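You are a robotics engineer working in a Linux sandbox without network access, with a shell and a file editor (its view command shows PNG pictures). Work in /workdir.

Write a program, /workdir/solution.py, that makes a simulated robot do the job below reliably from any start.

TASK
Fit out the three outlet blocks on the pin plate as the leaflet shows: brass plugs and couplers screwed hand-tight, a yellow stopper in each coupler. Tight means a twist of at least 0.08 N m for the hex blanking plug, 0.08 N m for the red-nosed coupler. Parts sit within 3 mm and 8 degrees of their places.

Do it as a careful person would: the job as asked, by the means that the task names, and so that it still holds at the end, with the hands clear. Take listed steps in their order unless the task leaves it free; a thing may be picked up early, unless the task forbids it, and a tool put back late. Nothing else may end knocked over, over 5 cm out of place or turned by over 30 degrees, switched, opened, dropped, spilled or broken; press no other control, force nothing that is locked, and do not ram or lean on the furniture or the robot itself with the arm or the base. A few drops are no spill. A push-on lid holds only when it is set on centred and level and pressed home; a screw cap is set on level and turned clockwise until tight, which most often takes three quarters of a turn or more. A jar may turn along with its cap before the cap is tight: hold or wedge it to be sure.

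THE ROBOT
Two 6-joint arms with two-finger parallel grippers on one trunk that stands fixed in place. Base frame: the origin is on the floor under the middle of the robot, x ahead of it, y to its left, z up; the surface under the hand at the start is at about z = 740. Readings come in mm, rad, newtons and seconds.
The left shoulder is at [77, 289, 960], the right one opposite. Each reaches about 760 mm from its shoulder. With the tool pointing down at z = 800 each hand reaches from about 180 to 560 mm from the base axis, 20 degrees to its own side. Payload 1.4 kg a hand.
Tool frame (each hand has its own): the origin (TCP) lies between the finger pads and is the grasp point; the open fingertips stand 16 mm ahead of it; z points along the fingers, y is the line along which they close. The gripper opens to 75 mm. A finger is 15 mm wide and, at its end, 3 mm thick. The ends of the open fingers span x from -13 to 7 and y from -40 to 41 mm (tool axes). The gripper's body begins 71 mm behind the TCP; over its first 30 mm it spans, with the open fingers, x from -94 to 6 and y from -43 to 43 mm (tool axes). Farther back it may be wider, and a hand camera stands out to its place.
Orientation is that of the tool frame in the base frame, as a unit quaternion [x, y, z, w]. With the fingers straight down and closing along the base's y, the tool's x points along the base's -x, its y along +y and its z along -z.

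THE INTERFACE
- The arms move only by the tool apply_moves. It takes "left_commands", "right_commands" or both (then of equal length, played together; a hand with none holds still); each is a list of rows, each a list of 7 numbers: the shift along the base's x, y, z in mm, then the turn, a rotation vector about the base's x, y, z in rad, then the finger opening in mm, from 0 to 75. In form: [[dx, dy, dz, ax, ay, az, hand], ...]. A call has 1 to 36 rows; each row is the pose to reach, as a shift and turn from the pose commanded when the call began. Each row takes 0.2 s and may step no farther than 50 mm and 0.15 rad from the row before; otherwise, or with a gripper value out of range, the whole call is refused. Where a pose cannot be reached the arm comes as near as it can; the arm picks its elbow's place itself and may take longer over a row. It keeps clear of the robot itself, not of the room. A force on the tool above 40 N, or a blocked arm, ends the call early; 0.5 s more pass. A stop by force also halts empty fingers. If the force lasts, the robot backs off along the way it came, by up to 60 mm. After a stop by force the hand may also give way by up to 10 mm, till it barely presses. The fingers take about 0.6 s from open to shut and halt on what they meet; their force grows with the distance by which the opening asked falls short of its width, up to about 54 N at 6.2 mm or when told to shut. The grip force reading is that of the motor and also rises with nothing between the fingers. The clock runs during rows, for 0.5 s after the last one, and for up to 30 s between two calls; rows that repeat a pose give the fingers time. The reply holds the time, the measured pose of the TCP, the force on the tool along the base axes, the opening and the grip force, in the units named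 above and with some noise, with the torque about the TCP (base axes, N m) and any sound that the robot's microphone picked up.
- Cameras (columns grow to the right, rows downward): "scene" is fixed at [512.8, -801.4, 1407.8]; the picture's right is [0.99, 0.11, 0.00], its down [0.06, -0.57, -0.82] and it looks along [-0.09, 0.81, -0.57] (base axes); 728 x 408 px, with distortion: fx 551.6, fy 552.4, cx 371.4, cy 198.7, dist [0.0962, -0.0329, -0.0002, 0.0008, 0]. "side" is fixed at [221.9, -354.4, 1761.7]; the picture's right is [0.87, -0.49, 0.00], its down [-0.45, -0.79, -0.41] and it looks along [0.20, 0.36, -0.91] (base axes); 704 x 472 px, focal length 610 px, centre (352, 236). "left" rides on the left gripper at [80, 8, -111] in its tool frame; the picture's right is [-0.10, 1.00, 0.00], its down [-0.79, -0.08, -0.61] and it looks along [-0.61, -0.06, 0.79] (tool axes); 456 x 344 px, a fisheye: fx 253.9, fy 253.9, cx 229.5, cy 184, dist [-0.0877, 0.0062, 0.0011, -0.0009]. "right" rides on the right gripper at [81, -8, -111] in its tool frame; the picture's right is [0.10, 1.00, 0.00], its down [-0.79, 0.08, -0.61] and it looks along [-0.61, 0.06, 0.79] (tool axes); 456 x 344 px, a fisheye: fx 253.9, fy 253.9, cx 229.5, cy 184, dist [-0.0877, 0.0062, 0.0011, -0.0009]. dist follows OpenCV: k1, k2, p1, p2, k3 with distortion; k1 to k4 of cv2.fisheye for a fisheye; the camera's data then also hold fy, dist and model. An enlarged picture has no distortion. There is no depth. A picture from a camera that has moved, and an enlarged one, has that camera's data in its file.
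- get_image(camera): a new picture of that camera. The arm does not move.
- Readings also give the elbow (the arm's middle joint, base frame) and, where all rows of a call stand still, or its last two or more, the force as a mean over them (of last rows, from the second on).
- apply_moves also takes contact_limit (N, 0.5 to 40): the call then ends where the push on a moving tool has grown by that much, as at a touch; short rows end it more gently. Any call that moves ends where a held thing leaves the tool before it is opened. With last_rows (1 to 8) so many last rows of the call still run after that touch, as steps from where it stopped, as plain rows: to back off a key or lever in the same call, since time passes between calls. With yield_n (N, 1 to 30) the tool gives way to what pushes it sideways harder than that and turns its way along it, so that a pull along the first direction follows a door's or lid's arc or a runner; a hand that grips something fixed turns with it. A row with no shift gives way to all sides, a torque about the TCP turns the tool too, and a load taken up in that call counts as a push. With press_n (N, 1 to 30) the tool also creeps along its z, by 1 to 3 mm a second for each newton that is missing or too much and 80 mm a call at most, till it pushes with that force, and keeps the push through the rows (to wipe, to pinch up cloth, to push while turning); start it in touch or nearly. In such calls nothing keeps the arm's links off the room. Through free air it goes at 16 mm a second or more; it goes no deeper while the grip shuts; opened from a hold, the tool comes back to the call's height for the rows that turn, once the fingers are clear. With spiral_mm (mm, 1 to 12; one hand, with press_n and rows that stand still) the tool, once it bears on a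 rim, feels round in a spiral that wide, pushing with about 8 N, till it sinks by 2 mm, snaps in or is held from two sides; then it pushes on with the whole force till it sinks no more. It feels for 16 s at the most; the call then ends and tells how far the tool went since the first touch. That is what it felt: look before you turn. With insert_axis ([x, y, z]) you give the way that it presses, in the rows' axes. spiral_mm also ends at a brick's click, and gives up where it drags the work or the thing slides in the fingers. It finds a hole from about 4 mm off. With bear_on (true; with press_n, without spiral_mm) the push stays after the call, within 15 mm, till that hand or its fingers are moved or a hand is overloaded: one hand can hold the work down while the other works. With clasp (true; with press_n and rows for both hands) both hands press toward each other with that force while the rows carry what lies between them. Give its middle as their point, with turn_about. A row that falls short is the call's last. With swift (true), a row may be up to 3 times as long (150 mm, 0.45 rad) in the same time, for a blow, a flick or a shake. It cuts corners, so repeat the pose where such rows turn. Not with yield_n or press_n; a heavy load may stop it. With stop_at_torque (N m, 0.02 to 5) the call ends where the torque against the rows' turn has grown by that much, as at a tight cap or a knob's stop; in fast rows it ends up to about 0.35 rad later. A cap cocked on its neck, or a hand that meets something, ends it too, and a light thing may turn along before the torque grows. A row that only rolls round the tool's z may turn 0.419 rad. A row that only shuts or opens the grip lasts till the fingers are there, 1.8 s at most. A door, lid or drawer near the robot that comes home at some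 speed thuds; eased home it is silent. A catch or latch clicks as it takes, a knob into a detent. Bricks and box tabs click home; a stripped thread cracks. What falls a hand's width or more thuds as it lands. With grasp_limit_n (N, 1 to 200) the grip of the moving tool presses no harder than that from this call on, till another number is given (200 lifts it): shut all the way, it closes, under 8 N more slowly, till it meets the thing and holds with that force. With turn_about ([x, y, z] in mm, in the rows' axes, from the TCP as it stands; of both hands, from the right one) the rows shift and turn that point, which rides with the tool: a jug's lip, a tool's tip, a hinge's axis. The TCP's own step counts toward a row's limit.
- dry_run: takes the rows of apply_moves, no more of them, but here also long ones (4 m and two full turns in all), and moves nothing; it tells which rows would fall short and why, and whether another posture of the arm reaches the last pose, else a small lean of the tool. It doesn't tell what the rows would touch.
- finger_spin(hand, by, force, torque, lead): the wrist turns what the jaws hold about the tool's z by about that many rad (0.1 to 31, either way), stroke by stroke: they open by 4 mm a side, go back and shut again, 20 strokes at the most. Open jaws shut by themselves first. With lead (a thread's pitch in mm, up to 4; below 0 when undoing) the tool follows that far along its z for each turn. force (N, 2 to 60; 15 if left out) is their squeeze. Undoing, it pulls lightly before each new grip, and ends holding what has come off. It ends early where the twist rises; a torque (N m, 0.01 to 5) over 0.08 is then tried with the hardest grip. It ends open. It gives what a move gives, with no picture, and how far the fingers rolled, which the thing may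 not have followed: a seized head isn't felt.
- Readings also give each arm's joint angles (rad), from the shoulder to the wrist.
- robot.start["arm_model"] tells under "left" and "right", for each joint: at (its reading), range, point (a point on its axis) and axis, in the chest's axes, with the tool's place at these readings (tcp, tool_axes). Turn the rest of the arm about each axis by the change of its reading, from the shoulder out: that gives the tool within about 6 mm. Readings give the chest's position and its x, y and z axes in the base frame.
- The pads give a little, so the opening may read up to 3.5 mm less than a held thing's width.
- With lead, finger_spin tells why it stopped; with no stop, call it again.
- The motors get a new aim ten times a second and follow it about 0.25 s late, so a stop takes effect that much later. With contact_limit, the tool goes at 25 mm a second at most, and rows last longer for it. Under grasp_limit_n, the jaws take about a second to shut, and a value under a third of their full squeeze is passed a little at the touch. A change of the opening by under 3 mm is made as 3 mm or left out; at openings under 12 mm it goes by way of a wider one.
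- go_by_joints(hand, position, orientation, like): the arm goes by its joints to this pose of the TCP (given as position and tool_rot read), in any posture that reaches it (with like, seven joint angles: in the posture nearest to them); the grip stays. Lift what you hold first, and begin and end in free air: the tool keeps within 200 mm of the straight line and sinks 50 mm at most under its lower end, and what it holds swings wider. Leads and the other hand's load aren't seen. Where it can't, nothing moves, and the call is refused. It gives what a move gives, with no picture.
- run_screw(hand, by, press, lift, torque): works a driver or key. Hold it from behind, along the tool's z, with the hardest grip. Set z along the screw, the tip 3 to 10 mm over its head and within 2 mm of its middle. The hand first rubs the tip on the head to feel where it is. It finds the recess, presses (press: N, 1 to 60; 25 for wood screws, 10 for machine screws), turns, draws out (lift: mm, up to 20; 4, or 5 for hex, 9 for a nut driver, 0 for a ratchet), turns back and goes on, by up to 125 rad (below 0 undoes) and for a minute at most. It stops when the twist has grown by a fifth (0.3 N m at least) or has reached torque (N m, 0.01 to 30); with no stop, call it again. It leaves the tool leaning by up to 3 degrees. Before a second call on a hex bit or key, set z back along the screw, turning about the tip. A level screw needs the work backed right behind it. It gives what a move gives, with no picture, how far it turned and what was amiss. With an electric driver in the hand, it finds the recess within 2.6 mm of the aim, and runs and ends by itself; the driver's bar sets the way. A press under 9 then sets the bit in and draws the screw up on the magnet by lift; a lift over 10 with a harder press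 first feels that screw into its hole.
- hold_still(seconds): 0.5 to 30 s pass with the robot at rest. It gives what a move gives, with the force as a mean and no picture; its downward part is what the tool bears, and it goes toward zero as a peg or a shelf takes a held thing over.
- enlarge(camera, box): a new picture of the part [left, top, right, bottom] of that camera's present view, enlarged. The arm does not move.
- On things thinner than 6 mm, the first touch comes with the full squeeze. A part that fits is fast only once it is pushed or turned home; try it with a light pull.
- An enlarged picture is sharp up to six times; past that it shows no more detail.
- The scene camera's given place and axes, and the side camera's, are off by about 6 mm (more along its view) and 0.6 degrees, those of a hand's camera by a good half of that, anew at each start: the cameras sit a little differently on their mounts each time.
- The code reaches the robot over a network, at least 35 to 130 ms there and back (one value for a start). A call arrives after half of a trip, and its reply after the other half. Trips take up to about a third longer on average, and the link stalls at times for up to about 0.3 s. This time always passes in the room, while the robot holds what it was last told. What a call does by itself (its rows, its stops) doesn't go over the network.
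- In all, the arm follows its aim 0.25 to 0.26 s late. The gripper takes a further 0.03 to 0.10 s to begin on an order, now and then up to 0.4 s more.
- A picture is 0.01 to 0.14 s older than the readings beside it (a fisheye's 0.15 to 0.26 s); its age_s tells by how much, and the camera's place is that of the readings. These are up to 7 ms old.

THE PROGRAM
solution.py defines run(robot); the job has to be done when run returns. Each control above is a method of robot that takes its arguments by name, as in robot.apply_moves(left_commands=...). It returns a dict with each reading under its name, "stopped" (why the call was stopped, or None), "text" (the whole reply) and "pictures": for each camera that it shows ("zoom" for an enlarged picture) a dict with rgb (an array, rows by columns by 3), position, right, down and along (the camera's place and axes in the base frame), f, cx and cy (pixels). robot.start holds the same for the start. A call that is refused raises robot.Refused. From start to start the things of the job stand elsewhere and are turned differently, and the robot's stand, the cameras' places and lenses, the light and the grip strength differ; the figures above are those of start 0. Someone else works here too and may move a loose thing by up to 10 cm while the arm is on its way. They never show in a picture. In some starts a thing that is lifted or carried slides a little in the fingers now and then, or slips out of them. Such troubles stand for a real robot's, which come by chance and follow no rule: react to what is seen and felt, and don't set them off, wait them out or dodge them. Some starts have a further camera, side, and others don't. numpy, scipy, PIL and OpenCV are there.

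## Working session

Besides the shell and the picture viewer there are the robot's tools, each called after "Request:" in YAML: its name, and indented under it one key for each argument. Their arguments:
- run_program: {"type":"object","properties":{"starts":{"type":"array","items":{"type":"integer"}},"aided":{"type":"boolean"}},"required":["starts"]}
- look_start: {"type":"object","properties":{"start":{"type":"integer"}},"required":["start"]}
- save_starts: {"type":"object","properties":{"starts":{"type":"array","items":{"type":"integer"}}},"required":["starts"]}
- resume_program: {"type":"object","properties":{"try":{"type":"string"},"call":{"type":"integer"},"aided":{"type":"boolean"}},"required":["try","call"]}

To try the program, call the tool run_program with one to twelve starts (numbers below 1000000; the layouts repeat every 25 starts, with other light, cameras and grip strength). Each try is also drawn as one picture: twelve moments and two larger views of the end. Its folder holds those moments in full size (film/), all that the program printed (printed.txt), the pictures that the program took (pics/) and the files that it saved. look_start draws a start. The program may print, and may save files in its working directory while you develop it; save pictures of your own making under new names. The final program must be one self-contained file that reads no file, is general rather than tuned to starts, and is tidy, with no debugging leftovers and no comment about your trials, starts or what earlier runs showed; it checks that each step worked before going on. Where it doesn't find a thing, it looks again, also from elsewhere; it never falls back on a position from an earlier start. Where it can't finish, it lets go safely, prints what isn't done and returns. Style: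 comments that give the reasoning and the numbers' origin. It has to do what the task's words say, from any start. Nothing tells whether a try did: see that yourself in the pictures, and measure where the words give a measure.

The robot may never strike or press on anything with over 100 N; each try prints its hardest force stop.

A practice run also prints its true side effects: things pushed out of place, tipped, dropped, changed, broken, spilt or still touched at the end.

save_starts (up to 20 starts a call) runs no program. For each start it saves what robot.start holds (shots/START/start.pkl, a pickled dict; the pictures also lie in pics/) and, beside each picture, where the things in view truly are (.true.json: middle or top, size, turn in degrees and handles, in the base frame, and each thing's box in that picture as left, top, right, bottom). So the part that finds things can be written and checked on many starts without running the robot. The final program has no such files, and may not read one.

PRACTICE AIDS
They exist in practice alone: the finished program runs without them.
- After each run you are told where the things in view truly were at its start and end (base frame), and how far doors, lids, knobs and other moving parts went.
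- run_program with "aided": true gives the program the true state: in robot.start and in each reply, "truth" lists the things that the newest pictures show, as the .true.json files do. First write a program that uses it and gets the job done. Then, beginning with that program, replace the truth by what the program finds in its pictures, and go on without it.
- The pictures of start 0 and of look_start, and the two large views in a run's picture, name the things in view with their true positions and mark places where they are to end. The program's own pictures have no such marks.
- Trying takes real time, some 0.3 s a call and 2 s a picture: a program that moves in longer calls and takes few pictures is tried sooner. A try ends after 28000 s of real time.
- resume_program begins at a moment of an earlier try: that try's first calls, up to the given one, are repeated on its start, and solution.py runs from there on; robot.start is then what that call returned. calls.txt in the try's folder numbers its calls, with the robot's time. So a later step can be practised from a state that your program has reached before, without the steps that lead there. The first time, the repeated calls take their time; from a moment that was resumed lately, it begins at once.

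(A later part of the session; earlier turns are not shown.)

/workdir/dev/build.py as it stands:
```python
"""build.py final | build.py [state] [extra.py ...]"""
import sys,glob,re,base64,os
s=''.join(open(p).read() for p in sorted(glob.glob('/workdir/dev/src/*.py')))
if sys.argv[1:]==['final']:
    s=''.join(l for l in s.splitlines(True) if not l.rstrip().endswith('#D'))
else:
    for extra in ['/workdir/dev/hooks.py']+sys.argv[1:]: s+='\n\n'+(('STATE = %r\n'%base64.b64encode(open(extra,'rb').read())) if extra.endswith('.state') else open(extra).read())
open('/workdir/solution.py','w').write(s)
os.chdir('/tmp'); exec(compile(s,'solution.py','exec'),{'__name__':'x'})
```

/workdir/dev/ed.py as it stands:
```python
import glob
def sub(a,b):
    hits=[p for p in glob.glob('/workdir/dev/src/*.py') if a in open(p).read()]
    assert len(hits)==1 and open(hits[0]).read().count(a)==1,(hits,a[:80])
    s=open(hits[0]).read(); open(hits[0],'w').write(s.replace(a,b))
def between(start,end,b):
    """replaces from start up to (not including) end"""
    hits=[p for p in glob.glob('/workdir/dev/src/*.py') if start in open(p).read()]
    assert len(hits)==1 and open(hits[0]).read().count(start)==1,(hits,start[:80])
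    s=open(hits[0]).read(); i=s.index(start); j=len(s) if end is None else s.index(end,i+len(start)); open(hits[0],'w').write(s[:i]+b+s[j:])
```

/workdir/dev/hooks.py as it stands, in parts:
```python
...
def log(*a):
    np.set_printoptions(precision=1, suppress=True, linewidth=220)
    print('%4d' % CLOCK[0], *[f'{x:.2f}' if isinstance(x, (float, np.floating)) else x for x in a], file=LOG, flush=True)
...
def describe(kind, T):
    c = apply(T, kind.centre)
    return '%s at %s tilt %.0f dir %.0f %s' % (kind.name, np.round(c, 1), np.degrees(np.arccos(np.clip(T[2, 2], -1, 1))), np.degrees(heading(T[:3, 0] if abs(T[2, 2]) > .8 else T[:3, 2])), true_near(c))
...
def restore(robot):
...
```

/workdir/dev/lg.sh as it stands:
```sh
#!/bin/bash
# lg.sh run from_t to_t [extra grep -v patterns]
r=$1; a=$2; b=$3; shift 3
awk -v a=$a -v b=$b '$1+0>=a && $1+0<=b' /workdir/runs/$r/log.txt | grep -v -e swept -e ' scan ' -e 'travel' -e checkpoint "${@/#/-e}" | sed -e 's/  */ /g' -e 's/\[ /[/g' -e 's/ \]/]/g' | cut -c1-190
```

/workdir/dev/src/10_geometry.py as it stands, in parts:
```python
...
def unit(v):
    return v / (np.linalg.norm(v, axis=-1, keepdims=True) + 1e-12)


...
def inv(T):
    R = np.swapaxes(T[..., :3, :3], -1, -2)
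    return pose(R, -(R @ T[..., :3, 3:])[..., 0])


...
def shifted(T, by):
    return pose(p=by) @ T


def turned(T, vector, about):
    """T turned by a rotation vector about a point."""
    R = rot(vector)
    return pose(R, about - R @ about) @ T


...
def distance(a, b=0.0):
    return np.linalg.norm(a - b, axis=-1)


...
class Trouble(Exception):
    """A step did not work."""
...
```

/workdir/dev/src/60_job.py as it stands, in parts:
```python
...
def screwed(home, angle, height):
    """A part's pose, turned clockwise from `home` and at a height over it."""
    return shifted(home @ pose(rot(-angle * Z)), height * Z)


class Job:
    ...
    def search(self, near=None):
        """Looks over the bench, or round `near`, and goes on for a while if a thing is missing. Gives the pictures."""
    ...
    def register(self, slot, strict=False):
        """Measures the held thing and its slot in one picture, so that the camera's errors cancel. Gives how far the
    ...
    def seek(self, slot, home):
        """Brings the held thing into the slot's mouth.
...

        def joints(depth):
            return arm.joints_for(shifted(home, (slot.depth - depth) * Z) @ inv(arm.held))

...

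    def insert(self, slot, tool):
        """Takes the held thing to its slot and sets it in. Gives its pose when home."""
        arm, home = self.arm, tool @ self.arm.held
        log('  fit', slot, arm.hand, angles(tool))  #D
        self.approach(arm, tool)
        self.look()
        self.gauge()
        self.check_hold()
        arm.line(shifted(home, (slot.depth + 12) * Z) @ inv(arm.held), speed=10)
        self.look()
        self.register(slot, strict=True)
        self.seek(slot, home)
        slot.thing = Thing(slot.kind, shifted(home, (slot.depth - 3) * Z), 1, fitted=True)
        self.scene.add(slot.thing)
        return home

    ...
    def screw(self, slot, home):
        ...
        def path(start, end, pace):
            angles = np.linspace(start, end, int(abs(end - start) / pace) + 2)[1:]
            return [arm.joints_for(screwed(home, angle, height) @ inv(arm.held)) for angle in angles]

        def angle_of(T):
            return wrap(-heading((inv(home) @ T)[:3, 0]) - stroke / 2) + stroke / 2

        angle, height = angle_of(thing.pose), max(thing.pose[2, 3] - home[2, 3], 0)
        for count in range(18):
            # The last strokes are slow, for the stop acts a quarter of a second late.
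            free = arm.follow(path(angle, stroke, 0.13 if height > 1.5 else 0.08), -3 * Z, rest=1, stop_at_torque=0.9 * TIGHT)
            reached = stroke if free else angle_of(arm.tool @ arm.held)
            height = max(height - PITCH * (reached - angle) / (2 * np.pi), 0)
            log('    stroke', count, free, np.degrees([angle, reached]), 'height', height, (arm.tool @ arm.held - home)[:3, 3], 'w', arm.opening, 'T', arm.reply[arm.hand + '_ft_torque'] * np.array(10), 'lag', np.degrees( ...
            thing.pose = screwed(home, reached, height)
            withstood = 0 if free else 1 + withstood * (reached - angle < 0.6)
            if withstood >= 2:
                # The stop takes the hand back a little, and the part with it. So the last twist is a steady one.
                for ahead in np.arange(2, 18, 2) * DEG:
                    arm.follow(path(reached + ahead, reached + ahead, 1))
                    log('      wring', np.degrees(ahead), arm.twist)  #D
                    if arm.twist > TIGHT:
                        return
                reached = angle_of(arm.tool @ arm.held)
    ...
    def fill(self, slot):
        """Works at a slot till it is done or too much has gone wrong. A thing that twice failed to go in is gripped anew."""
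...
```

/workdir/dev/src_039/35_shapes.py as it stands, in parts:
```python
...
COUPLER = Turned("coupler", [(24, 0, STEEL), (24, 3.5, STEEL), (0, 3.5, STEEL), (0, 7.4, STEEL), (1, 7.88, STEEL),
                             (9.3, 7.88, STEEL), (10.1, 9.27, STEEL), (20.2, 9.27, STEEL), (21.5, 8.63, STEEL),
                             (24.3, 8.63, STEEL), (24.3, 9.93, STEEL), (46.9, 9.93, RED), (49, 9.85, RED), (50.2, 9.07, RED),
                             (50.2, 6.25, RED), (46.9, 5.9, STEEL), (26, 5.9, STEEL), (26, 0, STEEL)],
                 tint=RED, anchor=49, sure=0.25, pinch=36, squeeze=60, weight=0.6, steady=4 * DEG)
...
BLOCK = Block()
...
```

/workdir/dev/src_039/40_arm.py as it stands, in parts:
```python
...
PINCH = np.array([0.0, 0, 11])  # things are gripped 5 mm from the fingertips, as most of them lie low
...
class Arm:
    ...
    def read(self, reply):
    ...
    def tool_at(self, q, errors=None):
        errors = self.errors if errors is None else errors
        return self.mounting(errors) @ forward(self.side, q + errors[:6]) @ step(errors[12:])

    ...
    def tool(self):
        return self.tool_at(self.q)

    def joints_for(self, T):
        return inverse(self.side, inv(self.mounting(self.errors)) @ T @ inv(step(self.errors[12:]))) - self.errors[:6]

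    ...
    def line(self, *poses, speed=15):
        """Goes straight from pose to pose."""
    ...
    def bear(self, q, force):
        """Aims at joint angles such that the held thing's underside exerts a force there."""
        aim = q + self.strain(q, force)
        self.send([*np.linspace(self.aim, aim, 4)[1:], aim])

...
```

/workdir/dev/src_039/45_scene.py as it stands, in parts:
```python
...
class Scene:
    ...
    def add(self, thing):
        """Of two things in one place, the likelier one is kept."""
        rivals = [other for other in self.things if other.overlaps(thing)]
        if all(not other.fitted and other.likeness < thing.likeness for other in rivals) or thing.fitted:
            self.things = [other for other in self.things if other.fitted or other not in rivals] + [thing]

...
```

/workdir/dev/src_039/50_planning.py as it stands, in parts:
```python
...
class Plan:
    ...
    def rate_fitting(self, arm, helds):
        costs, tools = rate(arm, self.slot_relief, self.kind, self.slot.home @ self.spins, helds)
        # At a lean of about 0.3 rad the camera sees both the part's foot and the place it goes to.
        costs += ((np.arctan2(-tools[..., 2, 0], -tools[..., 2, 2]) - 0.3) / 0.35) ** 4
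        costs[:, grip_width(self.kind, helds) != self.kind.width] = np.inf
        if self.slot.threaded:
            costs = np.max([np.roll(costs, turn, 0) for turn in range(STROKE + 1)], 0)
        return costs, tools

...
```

```bash
cd /workdir && python3 dev/kv.py 040_start107 1574 1590 gauge; grep -e '^158[07].*gauge' runs/040_start107/log.txt | sed 's/  */ /g' | cut -c150-300
cat > dev/k6.py <<'E'
import sys,glob,re,numpy as np
num=lambda s:np.array([float(x) for x in s.split()])
R={}
for run in sorted(sum([glob.glob('runs/%s_*'%a) for a in sys.argv[1:]],[])):
    kind=None
    for l in open(run+'/log.txt'):
        m=re.search(r'fit the (\w+) of the (\w+) outlet (\w+) yaw (\S+) lean (\S+)',l)
        if m: kind=m.group(1); cur=dict(run=run[5:],t=l[:4],kind=kind,where=m.group(2),hand=m.group(3),yaw=float(m.group(4)),lean=float(m.group(5)),g=[],r=[],n=0,push=0,end=None); R.setdefault(kind,[]).append(cur); continue
        if not kind: continue
        m=re.search(r'gauge.*true \w+ off \[(.*?)\] yaw \S+ tilt (\d+)',l)
        if m: cur['g'].append(np.r_[num(m.group(1)),float(m.group(2))])
        m=re.search(r'register \[(.*?)\]',l)
        if m: cur['r'].append(num(m.group(1)))
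        m=re.search(r'slide (\S+)',l)
        if m: cur['n']+=1; cur['push']=max(cur['push'],float(m.group(1)))
        if 'stroke' in l or 'inspect' in l or 'TROUBLE' in l: cur['end']=l.split()[1]; kind=None
np.set_printoptions(precision=1,suppress=True,linewidth=200)
for kind,L in R.items():
    print(kind,len(L),'slides',np.percentile([c['n'] for c in L],[10,50,75,90,97,100]),'maxpush',np.unique([c['push'] for c in L],return_counts=True))
    if kind in('plug','coupler'):
        d=sorted([(np.hypot(*c['r'][-1][:2]),c['g'][-1][3],c['run'],c['t']) for c in L if c['end']=='stroke'])
        print('  off at accept',np.percentile([x[0] for x in d],[10,50,75,90,97,100]),[('%.1f'%a,b,c,t) for a,b,c,t in d[-8:]])
        print('  tilt at accept',np.unique([x[1] for x in d],return_counts=True))
    if kind=='block':
        for w in('left','middle','right'):
            E=np.array([np.mean(c['g'][2:],0)[:3] for c in L if c['where']==w and len(c['g'])>2]); print('  ',w,len(E),E.mean(0),E.std(0),np.sort(E[:,0])[[0,1,2,-3,-2,-1]])
        for c in sorted(L,key=lambda c:-c['n'])[:8]: print('  ',c['run'],c['t'],c['where'],c['hand'],c['yaw'],c['lean'],c['n'],np.mean(c['g'][2:],0),c['r'][1])
E
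python3 dev/k6.py 038 039 040
```

```text
3 [('gauge', 1575), ('gauge', 1580), ('gauge', 1587)]
upler off [ 0.8 -1.5 1.7] yaw -153 tilt 1
true coupler off [ 0.4 -1.3 -0. ] yaw -159 tilt 6
block 106 slides [ 0.   1.   2.   3.   6.7 28. ] maxpush (array([0. , 1. , 1.5, 2. , 2.6, 3.2, 4.2]), array([16, 61, 16,  7,  3,  1,  2]))
   left 35 [-0.4 -0.2  0.7] [0.5 0.8 0.7] [-1.7 -1.3 -1.2  0.4  0.5  0.6]
   middle 35 [-0.  -0.2  0.1] [0.5 0.6 0.6] [-0.6 -0.5 -0.5  0.7  0.8  2.1]
   right 36 [ 0.5 -0.  -0.3] [0.9 0.5 0.5] [-0.6 -0.5 -0.4  1.6  3.3  4. ]
   040_start107  289 right left 0.0 30.0 28 [ 3.3  0.5 -1.4  1.6] [-0.2 -0.4 -0.3]
   040_start107  366 right left 0.0 29.0 20 [ 4.   0.2 -1.7  1.4] [ 1.9 -1.  -1. ]
   040_start115  206 right right -0.0 35.0 13 [ 1.6  0.5 -0.5  0.8] [ 0.  -0.2  0. ]
   040_start108  117 left left 0.0 10.0 7 [-0.2 -0.4  0.9  0.2] [-0.1 -2.   0.9]
   039_start103  300 right right 0.0 10.0 5 [ 0.6 -0.3 -0.2  0. ] [ 0.4 -0.7 -2.8]
   039_start121  178 middle left 0.0 20.0 4 [ 0.8 -0.5 -0.8  0. ] [ 0.9  0.5 -2. ]
   040_start111  210 right left 0.0 25.0 4 [ 0.5 -0.5 -0.7  0. ] [ 0.6  0.5 -2.6]
   038_start90  200 right right -0.0 34.0 3 [ 0.9  0.5 -0.5  1. ] [ 1.1 -0.8 -2.8]
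plug 105 slides [0.  0.  0.  1.6 3.  7. ] maxpush (array([0. , 1. , 1.5, 2. , 2.6, 4.2]), array([91,  4,  4,  3,  1,  2]))
  off at accept [0.2 0.5 0.8 1.3 1.6 2.3] [('1.3', np.float64(1.0), '038_start96', ' 294'), ('1.4', np.float64(0.0), '039_start119', ' 479'), ('1.4', np.float64(0.0), '039_start124', ' 290'), ('1.5', np.float64(1.0), '039_start104', ' 406'), ('1.6', np.float64(0.0), '038_start94', ' 446'), ('1.7', np.float64(1.0), '038_start96', ' 641'), ('1.9', np.float64(1.0), '040_start114', ' 708'), ('2.3', np.float64(0.0), '038_start92', ' 687')]
  tilt at accept (array([0., 1., 2.]), array([60, 41,  3]))
coupler 104 slides [ 0.  1.  3.  4.  4. 13.] maxpush (array([0. , 1. , 1.5, 2. , 2.6, 4.2]), array([51,  4, 17, 21, 10,  1]))
  off at accept [0.2 0.5 0.7 1.1 1.5 4.8] [('1.1', np.float64(1.0), '040_start111', '1521'), ('1.1', np.float64(2.0), '039_start124', ' 864'), ('1.2', np.float64(1.0), '040_start108', '1239'), ('1.3', np.float64(2.0), '040_start117', '1602'), ('1.5', np.float64(2.0), '039_start103', '1490'), ('1.5', np.float64(2.0), '040_start116', '1201'), ('3.4', np.float64(5.0), '040_start115', '1500'), ('4.8', np.float64(6.0), '040_start107', '1564')]
  tilt at accept (array([0., 1., 2., 3., 5., 6.]), array([30, 55, 15,  2,  1,  1]))
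stopper 103 slides [ 0.  1.  3.  5.  6. 11.] maxpush (array([0. , 1. , 1.5, 2. , 2.6, 3.2, 4.2]), array([48, 11, 14, 13, 10,  5,  2]))
```

View /tmp/kv.png

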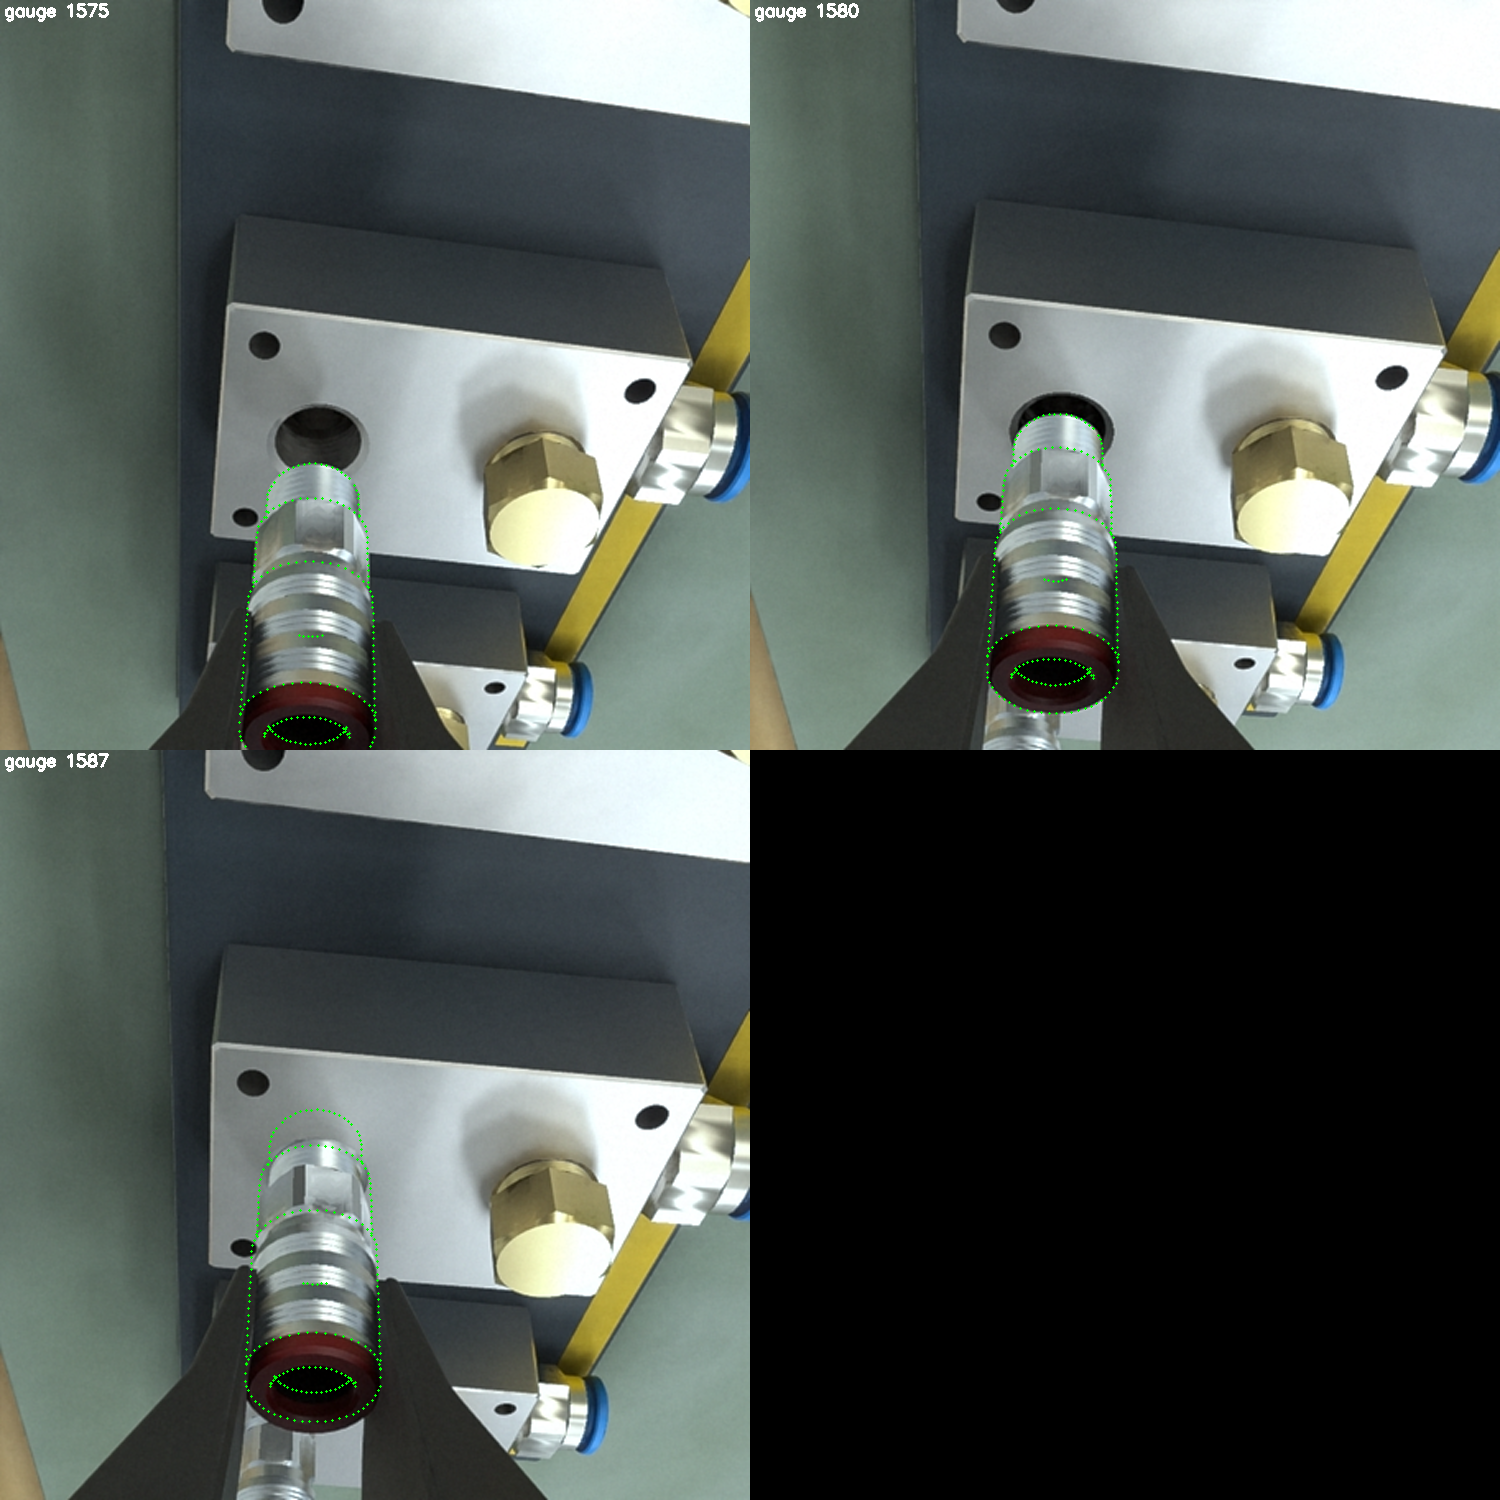

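```bash
cd /workdir && cat >> dev/k6.py <<'E'
for kind,L in R.items(): print(kind,'rounds',np.unique([c['rounds'] for c in L],return_counts=True))
L=R['block']
for lo,hi in((-30,7),(7,17),(17,27),(27,50)):
    S=[c for c in L if lo<c['lean']<=hi]
    if S: E=np.array([np.mean(c['g'][2:],0)[:3] for c in S]); print('lean',lo,hi,len(S),'slides',np.mean([c['n'] for c in S]).round(1),E.mean(0),E.std(0))
for kind,L in R.items():
    for c in L:
        if c['rounds']>=3: print(kind,c['run'],c['t'],c['yaw'],c['lean'],' '.join(str(r) for r in c['r'][1:6]),'true off',np.mean(c['g'][2:],0))
E
sed -i "s/n=0,push=0/n=0,rounds=0,push=0/; s/if m: cur\['n'\]+=1;/if m: cur['n']+=1; cur['rounds']+=m.group(1)=='1';/" dev/k6.py; python3 dev/k6.py 038 039 040 | tail -n +20 | sed 's/  */ /g'
```

```text
block rounds (array([0, 1, 2, 3, 6, 7]), array([16, 85, 2, 1, 1, 1]))
plug rounds (array([0, 1, 2]), array([91, 12, 2]))
coupler rounds (array([0, 1, 2, 3]), array([51, 50, 2, 1]))
stopper rounds (array([0, 1, 2, 3]), array([48, 42, 12, 1]))
lean -30 7 16 slides 0.7 [-0.1 0.1 -0.2] [0.4 0.5 0.6]
lean 7 17 70 slides 1.3 [-0.2 -0.3 0.4] [0.5 0.7 0.6]
lean 17 27 15 slides 1.7 [ 0.2 -0.2 -0.3] [0.6 0.5 0.7]
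lean 27 50 5 slides 13.0 [ 2.4 0.3 -1.1] [1.1 0.2 0.5]
block 040_start107 289 0.0 30.0 [-0.2 -0.4 -0.3] [ 0.4 0.2 -0.9] [ 0.3 0. -0.8] [-2.2 0.3 -0.3] [ 2.3 -2.9 -1. ] true off [ 3.3 0.5 -1.4 1.6]
block 040_start107 366 0.0 29.0 [ 1.9 -1. -1. ] [-0.8 1.4 -0.4] [ 2.2 -2.8 -1.3] [-1.6 2.4 -0.4] [ 2.2 -4.5 -1.3] true off [ 4. 0.2 -1.7 1.4]
block 040_start115 206 -0.0 35.0 [ 0. -0.2 0. ] [ 0.9 0.1 -1.7] [ 1.7 -0.7 -3. ] [ 1.8 -0.7 -5.5] [ 1.3 -0.8 -9.3] true off [ 1.6 0.5 -0.5 0.8]
coupler 040_start117 1308 75.0 10.0 [-0. -0.9 -1.2] [ 0. -0.9 -1.2] [ 0. -0.8 -1.3] [ 0.1 -0.7 -1.4] true off [-0.2 -0.4 2. 0.5]
stopper 039_start101 1706 -30.0 10.0 [0. 2.1 0.7] [-0.1 -2.5 0. ] [ 0.1 1.1 -0.8] [-0.2 0.1 -6.9] [-0.1 -0.2 -8.1] true off [-0.4 0. 0.6 1. ]
```

```bash
cd /workdir && cat > /tmp/e.py <<'E'
exec(open('/workdir/dev/ed.py').read())
between('''        def joints(depth):
            return arm.joints_for(shifted(home, (slot.depth - depth) * Z)''','''    def insert(self, slot, tool):''','''        def joints(off):
            return arm.joints_for(shifted(home, slot.depth * Z + off) @ inv(arm.held))

        arm.line(arm.tool_at(joints(-Z)), speed=4)
        arm.bear(joints(-Z), -3.5 * Z)
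        push, last = 0, slot.mouth
        # The overshoot is by the readings, which also show the joints' play. A picture leaves most doubt about distance,
        # so later pushes aim beyond the middle or short of it.
        for overshoot, beyond in ((1.5, 0), (2.5, 0), (3.5, 0), (2.5, 2.5), (3.5, 2.5), (2.5, -2.5), (3.5, -2.5), (0, 0)):
            off = self.register(slot)
            # It does touch. So if it seems to float over the rim, it is in truth farther along the line of sight.
            sight = slot.mouth - (arm.tool @ arm.mount)[:3, 3]
            farther = -sight / sight[2] * np.clip(off[2], 0, 5)
            arm.held, off = shifted(arm.held, farther @ arm.tool[:3, :3]), off + farther
            if off[2] < -entry or push > 4 and distance(off, last) < 1:  # it has dropped, or the hole holds it fast
                if distance(off[:2]) > 5:
                    break
                if slot.kind is COUPLER:
                    # The push may have swivelled so long a part between the pads, which hardly shows. But its foot is
                    # in the hole: what it seems to be off, beyond a picture's error, is that swivel.
                    swing = (arm.tool[:3, :3] @ np.cross(Y, arm.held[:3, 3] - PINCH))[:2]
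                    miss = off[:2] @ unit(swing)
                    arm.held = turned(arm.held, (np.clip(miss, -1.5, 1.5) - miss) / distance(swing) * Y, PINCH)
                    if abs(miss) > 1.5: log('    SWIVEL', miss, describe(COUPLER, arm.tool @ arm.held))  #D
                return
            target = beyond * unit(sight * [1, 1, 0])
            way, last = unit((target - off) * [1, 1, 0]), off
            for push in (1, 1.5, 2, 2.6, 3.2, 4.2):
                arm.bear(joints(target - 2 * Z), push * way - 3.5 * Z)
                off = (arm.tool @ arm.held)[:3, 3] - slot.mouth
                log('      slide', push, off)  #D
                if off[2] < -entry or (off - target) @ way > overshoot:
                    break
            arm.bear(arm.q, -3.5 * Z)
        raise Trouble("it did not go in")

''')
sub('''        # At a lean of about 0.3 rad the camera sees both the part's foot and the place it goes to.
        costs += ((np.arctan2(-tools[..., 2, 0], -tools[..., 2, 2]) - 0.3) / 0.35) ** 4
''','''        # At about this lean the camera sees the place that the thing goes to, and a block's top or a part's foot.
        lean = 0.2 if self.kind is BLOCK else 0.3
        costs += ((np.arctan2(-tools[..., 2, 0], -tools[..., 2, 2]) - lean) / (lean + 0.05)) ** 4
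''')
E
python3 /tmp/e.py && python3 dev/build.py && dev/lg.sh 040_start107 420 460 locate slide; dev/lg.sh 039_start124 870 925 locate | cut -c1-150; cat dev/p1.py | head -70
```

```text
 420 gauge [0.64, 0.58, 0.51] shift [-0.1 0.1 -0.] turn [0.1 0.2 0.] pinch [-5.3 0.3 12.3] w 50.60 block at [34.4 -92.5 779.1] tilt 2 dir -0 | true block off [5.4 0.5 -0.9] yaw 0 tilt 2
 420 register [-4.5 -8.9 -7.] tilt [0.8 1.7] yaw -0.37
 420 TROUBLE it did not go in 
 425 release cost 3.30 fit 0.82
 431 gauge [0.58, 0.53, 0.46] shift [0.1 -0.1 -0.1] turn [-0. 0. -0.1] pinch [-5.2 0.4 12.3] w 50.60 block at [-83.9 -6.6 834.7] tilt 0 dir -60 | true block off [2.1 -3.6 -1.3] yaw -59 tilt 
 431 put block at [-84. -6. 765.] tilt 0 dir -60 | true block off [2. -3. -71.] yaw -59 tilt 1 yaw -60 lean 29 cant 0
 438 down [-1.4 1.7 -0.7] [0. 0.4 0.1]
 445 again [0.75, 0.75] block at [-87.4 -0. 765.1] tilt 1 dir -60 | true block off [-0.4 -0. 0.1] yaw -60 tilt 0 moved [-2. 4.4 0.1]
 445 pick right cost 0.89 block at [-87.4 -0. 765.1] tilt 1 dir -60 | true block off [-0.4 -0. 0.1] yaw -60 tilt 0 yaw -60 lean -0 cant 0 pinch [-3. 0. 11.] axis [0. 0. -1.]
 454 TRUE NEW PLACE block [-69. 66. 765.] tilt 0
 459 again [-0.09, -1] block at [-97.2 14.9 765.5] tilt 1 dir -59 | true block off [-28.2 -51.1 0.5] yaw -58 tilt 0 moved [-9.9 15. 0.4]
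 459 TROUBLE a block is no longer where it was 
 872 gauge [0.58, 0.53, 0.46] shift [0. 0. -0.] turn [-0.1 0. 0.] pinch [-0.7 0.4 36.3] w 18.70 coupler at [70.3 85. 827.] tilt 0 dir -165 | true coup
 872 register [0.6 -0.3 12.3] tilt [0.3 -0.1] yaw -164.07
 877 gauge [0.61, 0.56, 0.49] shift [-0. 0. -0.] turn [-0.1 -0. 0.] pinch [-0.7 0.4 36.3] w 18.70 coupler at [70.1 83.8 812.8] tilt 0 dir -166 | true 
 877 register [-0.7 -0.9 -1.8] tilt [0.4 0.3] yaw -165.12
 882 stroke 0 True [0. 120.] height 4.06 [3.1 -8.8 6.] w 18.60 T [-0.1 -0.4 0.] lag [0.4 1.3 0.6 -0.7 -1.2 0.3]
 894 stroke 1 True [0. 120.] height 3.61 [2.4 -0.5 7.7] w 18.20 T [-0.9 -1.2 0.2] lag [0.2 1.8 0.1 0.6 -0.4 0.3]
 908 stroke 2 True [0. 120.] height 3.17 [3.9 -0.6 7.3] w 18.90 T [-2.2 1.3 -0.2] lag [0.2 2.1 -0.4 1.2 -0.8 0.4]
 921 stroke 3 True [0. 120.] height 2.73 [3. -0.5 6.6] w 18.60 T [-1.3 -1. 0.2] lag [0.2 1.5 0.6 0.3 -0.7 0.2]
exec(open('/workdir/dev/lib.py').read()); import os,time; os.chdir('/tmp'); exec(open('/workdir/dev/hooks.py').read())
K={'twin':BLOCK,'hex ':PLUG,'red-':COUPLER,'yell':STOPPER}
def world(s):
    B=board_of(s); robot=Still(s); arms=[Arm(robot,h) for h in SIDE]; S=Scene(); S.base=pose(p=-B)
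    for A in arms: A.foot=S.base
    for t in truth(s):
        c=np.array(t['centre'])-B; k=K.get(t['name'][:4])
        if k:
            Ts=[placed(rot(t['yaw']*DEG*Z)@rot(sg*t['tilt']*DEG*X),k.centre,c) for sg in ((1,-1) if os.environ.get('SG') else (-1,1))]
            def miss(T): P=apply(T,k.hull); return round(abs((P[:,2]-ground(P,1)).min())/3)
            S.things.append(Thing(k,min(Ts,key=miss),.5))
        elif 'leaflet' in t['name']:
            S.leaflet=pose(rot((t['yaw']+90)*DEG*Z),c*[1,1,0]+[0,0,740])@pose(p=(-96.5,0,0)); S.leaflet_half=230
    if S.leaflet_half>1e4: S.leaflet=pose(p=(228,-30,740)); S.leaflet_half=230
    return S,arms
YAW0={BLOCK:0,PLUG:0,COUPLER:0,STOPPER:0}; TILT={BLOCK:X,PLUG:Y,COUPLER:Y,STOPPER:Y}
def simulate(s,verbose=True):
    S,arms=world(s); out=[]; job=Job(Still(s)); job.arms,job.scene=arms,S; t0=time.time()
    short=lambda T: angles(T).replace('yaw ','').replace('lean ','').replace(' cant -0','').replace(' cant 0','')
    for slot in job.slots:
        job.slot=slot; steps=[]
        if not S.loose(slot.kind): out.append(slot.kind.name+' missing'); continue
        for n in range(12):
            plan=functools.cache(job.plan); th=job.choose(plan); kind=th.kind
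            c,A,tool,held=plan(kind).pick(S,th); steps.append('%s%.0f'%(kind.name[0],c)); S.things.remove(th)
            if c>HOPELESS: print('     HOPELESS',c,describe(kind,th.pose)); break
            A.held=held; tool2,fit=plan(kind).release(A,kind is slot.kind)
            if verbose or c>12 or kind is not slot.kind: print('     %.1f'%c,describe(kind,th.pose),'w%d %s[%s]->%s[%s]'%(grip_width(kind,held),A.hand[0],short(tool),'SLOT' if fit else np.round((tool2@held)[:2,3]).astype(int),short(tool2)))
            new=Thing(kind,tool2@held if fit else levelled(kind,tool2@held),.5,fit); new.may_stay=True; S.things.append(new)
            if fit: slot.thing=new; break
        out.append('-'.join(steps))
    print(s,board_of(s)[:2],' '.join(out),'%ds'%(time.time()-t0),flush=True)
if __name__=='__main__':
    for s in sys.argv[2:]: simulate(int(s),sys.argv[1]=='v')
```

```bash
cd /workdir && cat > dev/k7.py <<'E'
import sys,glob,re,numpy as np
num=lambda s:np.array([float(x) for x in s.split()])
np.set_printoptions(precision=1,suppress=True,linewidth=200)
R={}
for run in sorted(sum([glob.glob('runs/%s_*'%a) for a in sys.argv[1:]],[])):
    kind=None
    for l in open(run+'/log.txt'):
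        m=re.search(r'fit the (\w+) of the (\w+) outlet (\w+) yaw (\S+) lean (\S+)',l)
        if m: kind=m.group(1); cur=dict(run=run[5:],t=l[:4],where=m.group(2),hand=m.group(3),yaw=float(m.group(4)),lean=float(m.group(5)),r=[],s=[],n=0,tot=0); R.setdefault(kind,[]).append(cur); continue
        if not kind: continue
        m=re.search(r'register \[(.*?)\]',l)
        if m: cur['r'].append(num(m.group(1)))
        m=re.search(r'gauge.* at \[(.*?)\].*true \w+ off \[(.*?)\]',l)
        if m and not cur['s']: cur['true']=num(m.group(1))-num(m.group(2))
        cur['n']+='slide' in l
        m=re.search(r'stroke \d+ \w+ \[(.*?)\] height \S+ \[(.*?)\]',l)
        if m: cur['s'].append(num(m.group(2))); cur['tot']+=np.diff(num(m.group(1)))[0]
for kind in('plug','coupler'):
    L=[c for c in R[kind] if c['s']]
    print(kind,np.percentile([np.hypot(*c['s'][0][:2]) for c in L],[10,50,75,90,97,100]),'true z at accept',np.unique([round(c['true'][2]) for c in L],return_counts=True))
    for c in sorted(L,key=lambda c:-np.hypot(*c['s'][0][:2]))[:9]: print('  ',c['run'],c['t'],c['where'],c['hand'],c['yaw'],c['lean'],'slides',c['n'],'reg',c['r'][-1],'truez',c['true'][2].round(),'s',*c['s'][:3],c['tot'])
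E
python3 dev/k7.py 038 039 040 | sed 's/  */ /g'
```

```text
plug [0.5 1.1 1.6 2.2 2.7 3.4] true z at accept (array([797]), array([104]))
 038_start95 478 middle right 105.0 10.0 slides 3 reg [-0. -0.2 -3. ] truez 797.0 s [ 2.7 -2. 2.7] [ 2.4 -1.8 5.4] [ 2. -0.8 5.1] 1084.3000000000002
 040_start108 520 middle right 105.0 15.0 slides 2 reg [-0. 0.3 -3.3] truez 797.0 s [ 3.2 -0.1 3.1] [1.1 0.1 5.2] [ 1.8 -0.4 4.6] 1083.1000000000001
 039_start121 504 middle right 105.0 5.0 slides 2 reg [-0. -0.1 -3. ] truez 797.0 s [ 1.9 -2. 4.3] [ 1.9 -1.4 3.2] [ 1.7 -1.9 1.8] 1083.0
 038_start97 501 middle right 105.0 10.0 slides 1 reg [-0.1 -0.3 -3.2] truez 797.0 s [ 2.2 -1.5 3. ] [ 2.8 -1.7 3.8] [ 2.7 -1.3 5.7] 1084.4
 039_start119 650 right right 105.0 10.0 slides 0 reg [ 0. -1.1 -1.8] truez 797.0 s [ 1.6 -2.1 5. ] [ 1.1 -2.2 3.9] [ 0.7 -1.5 2.3] 1084.4
 040_start116 507 middle right 120.0 10.0 slides 0 reg [ 0.1 0.1 -3. ] truez 797.0 s [ 2.1 -1.6 5.2] [ 4. -0.8 4.7] [ 1.9 -0.9 2.9] 1083.6000000000001
 040_start108 708 right right 120.0 10.0 slides 0 reg [-0.1 0. -3.5] truez 797.0 s [ 2.4 -1. 2.3] [ 1. -0.8 2.4] [ 0.5 -0.9 2.5] 1084.2
 038_start96 467 middle right 105.0 5.0 slides 0 reg [-0. -0.4 -2.2] truez 797.0 s [ 1.8 -1.8 5.1] [ 1.9 -1.1 3.1] [ 1.9 -0.7 2.6] 1084.3
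 038_start91 766 right right 120.0 10.0 slides 0 reg [-0. -0. -2.8] truez 797.0 s [ 2.3 -0.2 5.2] [1.9 0.3 4.4] [ 2.2 -0.2 3.3] 1084.6
coupler [0.5 1.4 2.3 2.8 3.3 9.3] true z at accept (array([811, 812, 814]), array([79, 24, 1]))
 039_start124 864 left right 105.0 22.0 slides 0 reg [-0.7 -0.9 -1.8] truez 814.0 s [ 3.1 -8.8 6. ] [ 2.4 -0.5 7.7] [ 3.9 -0.6 7.3] 1202.5
 040_start108 1519 right right 60.0 10.0 slides 3 reg [ 0.2 0. -2.8] truez 811.0 s [ 0.6 -3.7 2.7] [-0.4 0.1 1.8] [ 1.1 -0.4 2.4] 1087.3
 040_start107 1564 middle right 90.0 20.0 slides 4 reg [ 0.5 -4.8 -3.6] truez 811.0 s [-3.2 1.4 3.4] 120.0
 038_start97 1635 right right 60.0 10.0 slides 4 reg [-0.3 -0.4 -1.5] truez 812.0 s [ 2.4 -2.3 4.2] [ 1.8 -0.2 4.2] [ 1.2 -0.3 3.6] 1082.3
 040_start105 1588 right left 30.0 35.0 slides 2 reg [-0.2 -0.1 -3.4] truez 811.0 s [-2. -2.6 5.2] [-1.6 -5.3 8.1] [-1.8 -5.4 7.1] 1079.4
 039_start103 1490 right right 75.0 5.0 slides 3 reg [ 0.1 -1.5 -3.1] truez 812.0 s [ 1.2 -2.8 3.1] [-0.4 -0.5 3.2] [-2.1 0.8 3. ] 1089.0
 039_start118 1688 right right 90.0 36.0 slides 3 reg [-0.1 -1.1 -3.1] truez 812.0 s [-2.6 -1.4 4.1] [-0.2 -1.8 6.4] [-0.6 -2.1 5.7] 1084.8
 038_start93 1688 right right 90.0 35.0 slides 2 reg [ 0.1 0.6 -3.9] truez 812.0 s [-0.9 -2.8 4.3] [ 1.5 -3.2 7.2] [ 1. -2.6 7.3] 1079.0
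 039_start119 1194 middle left 60.0 10.0 slides 0 reg [-0.3 -0.4 -2.5] truez 811.0 s [ 0.2 -2.9 3.7] [-1.1 0.1 4.8] [-1.1 0.3 3.3] 1090.3999999999999
```

```bash
cd /workdir && cat > /tmp/e.py <<'E'
exec(open('/workdir/dev/ed.py').read())
sub('''            withstood = 0 if free else''','''            if height > 4 and distance((arm.tool @ arm.held - home)[:2, 3]) > 5:  # no thread would let it wander so far
                log('    WANDERED')  #D
                self.seek(slot, screwed(home, reached, 0))
            withstood = 0 if free else''')
sub('''        for count in range(18):''','''        for _ in range(18):''')
sub('''log('    stroke', count,''','''log('    stroke', _,''')
E
python3 /tmp/e.py && grep -e 'checkpoint slot[2678]' runs/040_start107/log.txt runs/039_start124/log.txt runs/040_start115/log.txt; python3 dev/build.py runs/040_start107/slot7.state; cat dev/s7.py
```

```text
runs/040_start107/log.txt: 271 checkpoint slot2 after call 179
runs/040_start107/log.txt:1219 checkpoint slot6 after call 655
runs/040_start107/log.txt:1483 checkpoint slot7 after call 760
runs/040_start107/log.txt:1855 checkpoint slot8 after call 934
runs/039_start124/log.txt: 171 checkpoint slot2 after call 125
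runs/039_start124/log.txt: 840 checkpoint slot6 after call 424
runs/039_start124/log.txt:1035 checkpoint slot7 after call 507
runs/039_start124/log.txt:1294 checkpoint slot8 after call 609
runs/040_start115/log.txt: 179 checkpoint slot2 after call 125
runs/040_start115/log.txt: 831 checkpoint slot6 after call 413
runs/040_start115/log.txt:1074 checkpoint slot7 after call 516
runs/040_start115/log.txt:1363 checkpoint slot8 after call 648
def resume(robot):
    job = restore(robot)
    send0 = Arm.send
    def send(A, aims, **o):
        r = send0(A, aims, **o)
        if WATCH:
            slot = job.slot
            robot.get_image(camera='scene')
            def near(key, p): return min((t for t in TRUTH['now'] if KEY.get(t['name'][:4]) == key), key=lambda t: distance(np.array(t['centre']) - BOARD0, p))
            a, b = near(slot.kind.name, slot.mouth), near('block', slot.mouth)
            log('undo', slot.kind.name, r, 'hand', np.degrees(heading(A.tool[:3, 1])), 'Tz', A.reply[A.hand + '_ft_torque'][2], a['yaw'], b['yaw'], 'w', A.opening)
            if not r: log(A.reply['text'])
        return r
    Arm.send = send; WATCH = []
    for i in (6, 5, 6):
        slot = job.slot = job.slots[i]
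        job.inspect(slot)
        home = job.retake(job.plan(slot.kind)); A = job.arm
        WATCH.append(1)
        A.send([A.aim])
        job.screw(slot, home)
        job.let_go()
        WATCH.pop()
    log('END')
```

```bash
cd /workdir && cat > dev/s8.py <<'E'
def resume(robot):
    job = restore(robot)
    seek0, reg0, done = Job.seek, Job.register, set()
    def seek(self, slot, home):
        i = self.slots.index(slot)
        if i == 6 and i not in done:
            done.add(i); A = self.arm
            q = A.joints_for(shifted(home, [0, -4, slot.depth - 1]) @ inv(A.held))
            A.line(A.tool_at(q), speed=4); A.bear(q, -3.5 * Z); self.register(slot); log('FAKE seek'); return
        seek0(self, slot, home)
    def register(self, slot, strict=False):
        off = reg0(self, slot, strict); i = self.slots.index(slot)
        if i > 6 and i not in done and off[2] < -1.5:
            done.add(i); A = self.arm; q = A.q.copy()
            for f in (1.5, 2, 2.5, 3, 3.5, 4, 4.5, 5):
                A.bear(q, f * (-1) ** (i + 1) * unit(A.tool[:3, 0] * [1, 1, 0]) - 3.5 * Z)
                o = (A.tool @ A.held)[:3, 3] - slot.mouth; log('FAKE push', f, o)
                if distance(o[:2]) > 5: break
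            A.bear(A.q, -3.5 * Z)
            off = reg0(self, slot, strict)
        return off
    Job.seek, Job.register = seek, register
    for slot in job.slots[6:9]: job.fill(slot)
    log('END')
E
python3 dev/build.py runs/039_start124/slot6.state dev/s8.py
```

```text
(no output)
```

Request:
resume_program:
  try: "039_start124"
  call: 424
  aided: true

```text
start 124: the program ran to its end; ended at 1777 s after 427 calls; force stops 0; side effects: none; picture: runs/041_start124/film.png
truly, at the start (base frame, mm): twin-port outlet block middle [418.0, 185.0, 765.0], turned 0.0 degrees; yellow dust stopper middle [284.0, -139.0, 761.0], turned 178.0 degrees; twin-port outlet block middle [418.0, 272.0, 765.0], turned 0.0 degrees; yellow dust stopper middle [288.0, -87.0, 761.0], turned -158.0 degrees; twin-port outlet block middle [218.0, 165.0, 765.0], turned 163.0 degrees; yellow dust stopper middle [260.0, -300.0, 761.0], turned -90.0 degrees; hex blanking plug middle [491.0, -137.0, 763.0], turned -13.0 degrees; red-nosed coupler middle [430.0, -190.0, 777.0], turned -90.0 degrees; hex blanking plug middle [492.0, -246.0, 763.0], turned -86.0 degrees; red-nosed coupler middle [534.0, -51.0, 749.0], turned 138.0 degrees; hex blanking plug middle [345.0, -300.0, 763.0], turned -90.0 degrees; red-nosed coupler middle [180.0, -253.0, 749.0], turned 1.0 degrees; pin plate middle [387.0, -15.0, 762.0], turned -90.0 degrees; outlet parts board middle [345.0, -15.0, 749.0], turned -90.0 degrees; outlet block leaflet middle [676.0, -18.0, 873.0], turned -94.0 degrees
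truly, at the end (base frame, mm): twin-port outlet block middle [383.0, 71.0, 776.0], turned -1.0 degrees; yellow dust stopper middle [284.0, -139.0, 761.0], turned 178.0 degrees; twin-port outlet block middle [383.0, -14.0, 776.0], turned -1.0 degrees; yellow dust stopper middle [288.0, -87.0, 761.0], turned -158.0 degrees; twin-port outlet block middle [383.0, -99.0, 776.0], turned -1.0 degrees; yellow dust stopper middle [260.0, -300.0, 761.0], turned -90.0 degrees; hex blanking plug middle [375.0, 71.0, 792.0], turned 73.0 degrees; red-nosed coupler middle [415.0, -15.0, 807.0], turned 68.0 degrees; hex blanking plug middle [375.0, -14.0, 792.0], turned 73.0 degrees; red-nosed coupler middle [415.0, 70.0, 807.0], turned -9.0 degrees; hex blanking plug middle [375.0, -99.0, 792.0], turned 14.0 degrees; red-nosed coupler middle [415.0, -100.0, 807.0], turned -110.0 degrees; outlet parts board middle [345.0, -15.0, 749.0], turned -90.0 degrees; pin plate middle [387.0, -15.0, 762.0], turned -90.0 degrees; outlet block leaflet middle [676.0, -18.0, 873.0], turned -94.0 degrees
With the coupler of the left outlet: it did not go in.
With the coupler of the left outlet: a coupler is no longer where it was.
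```

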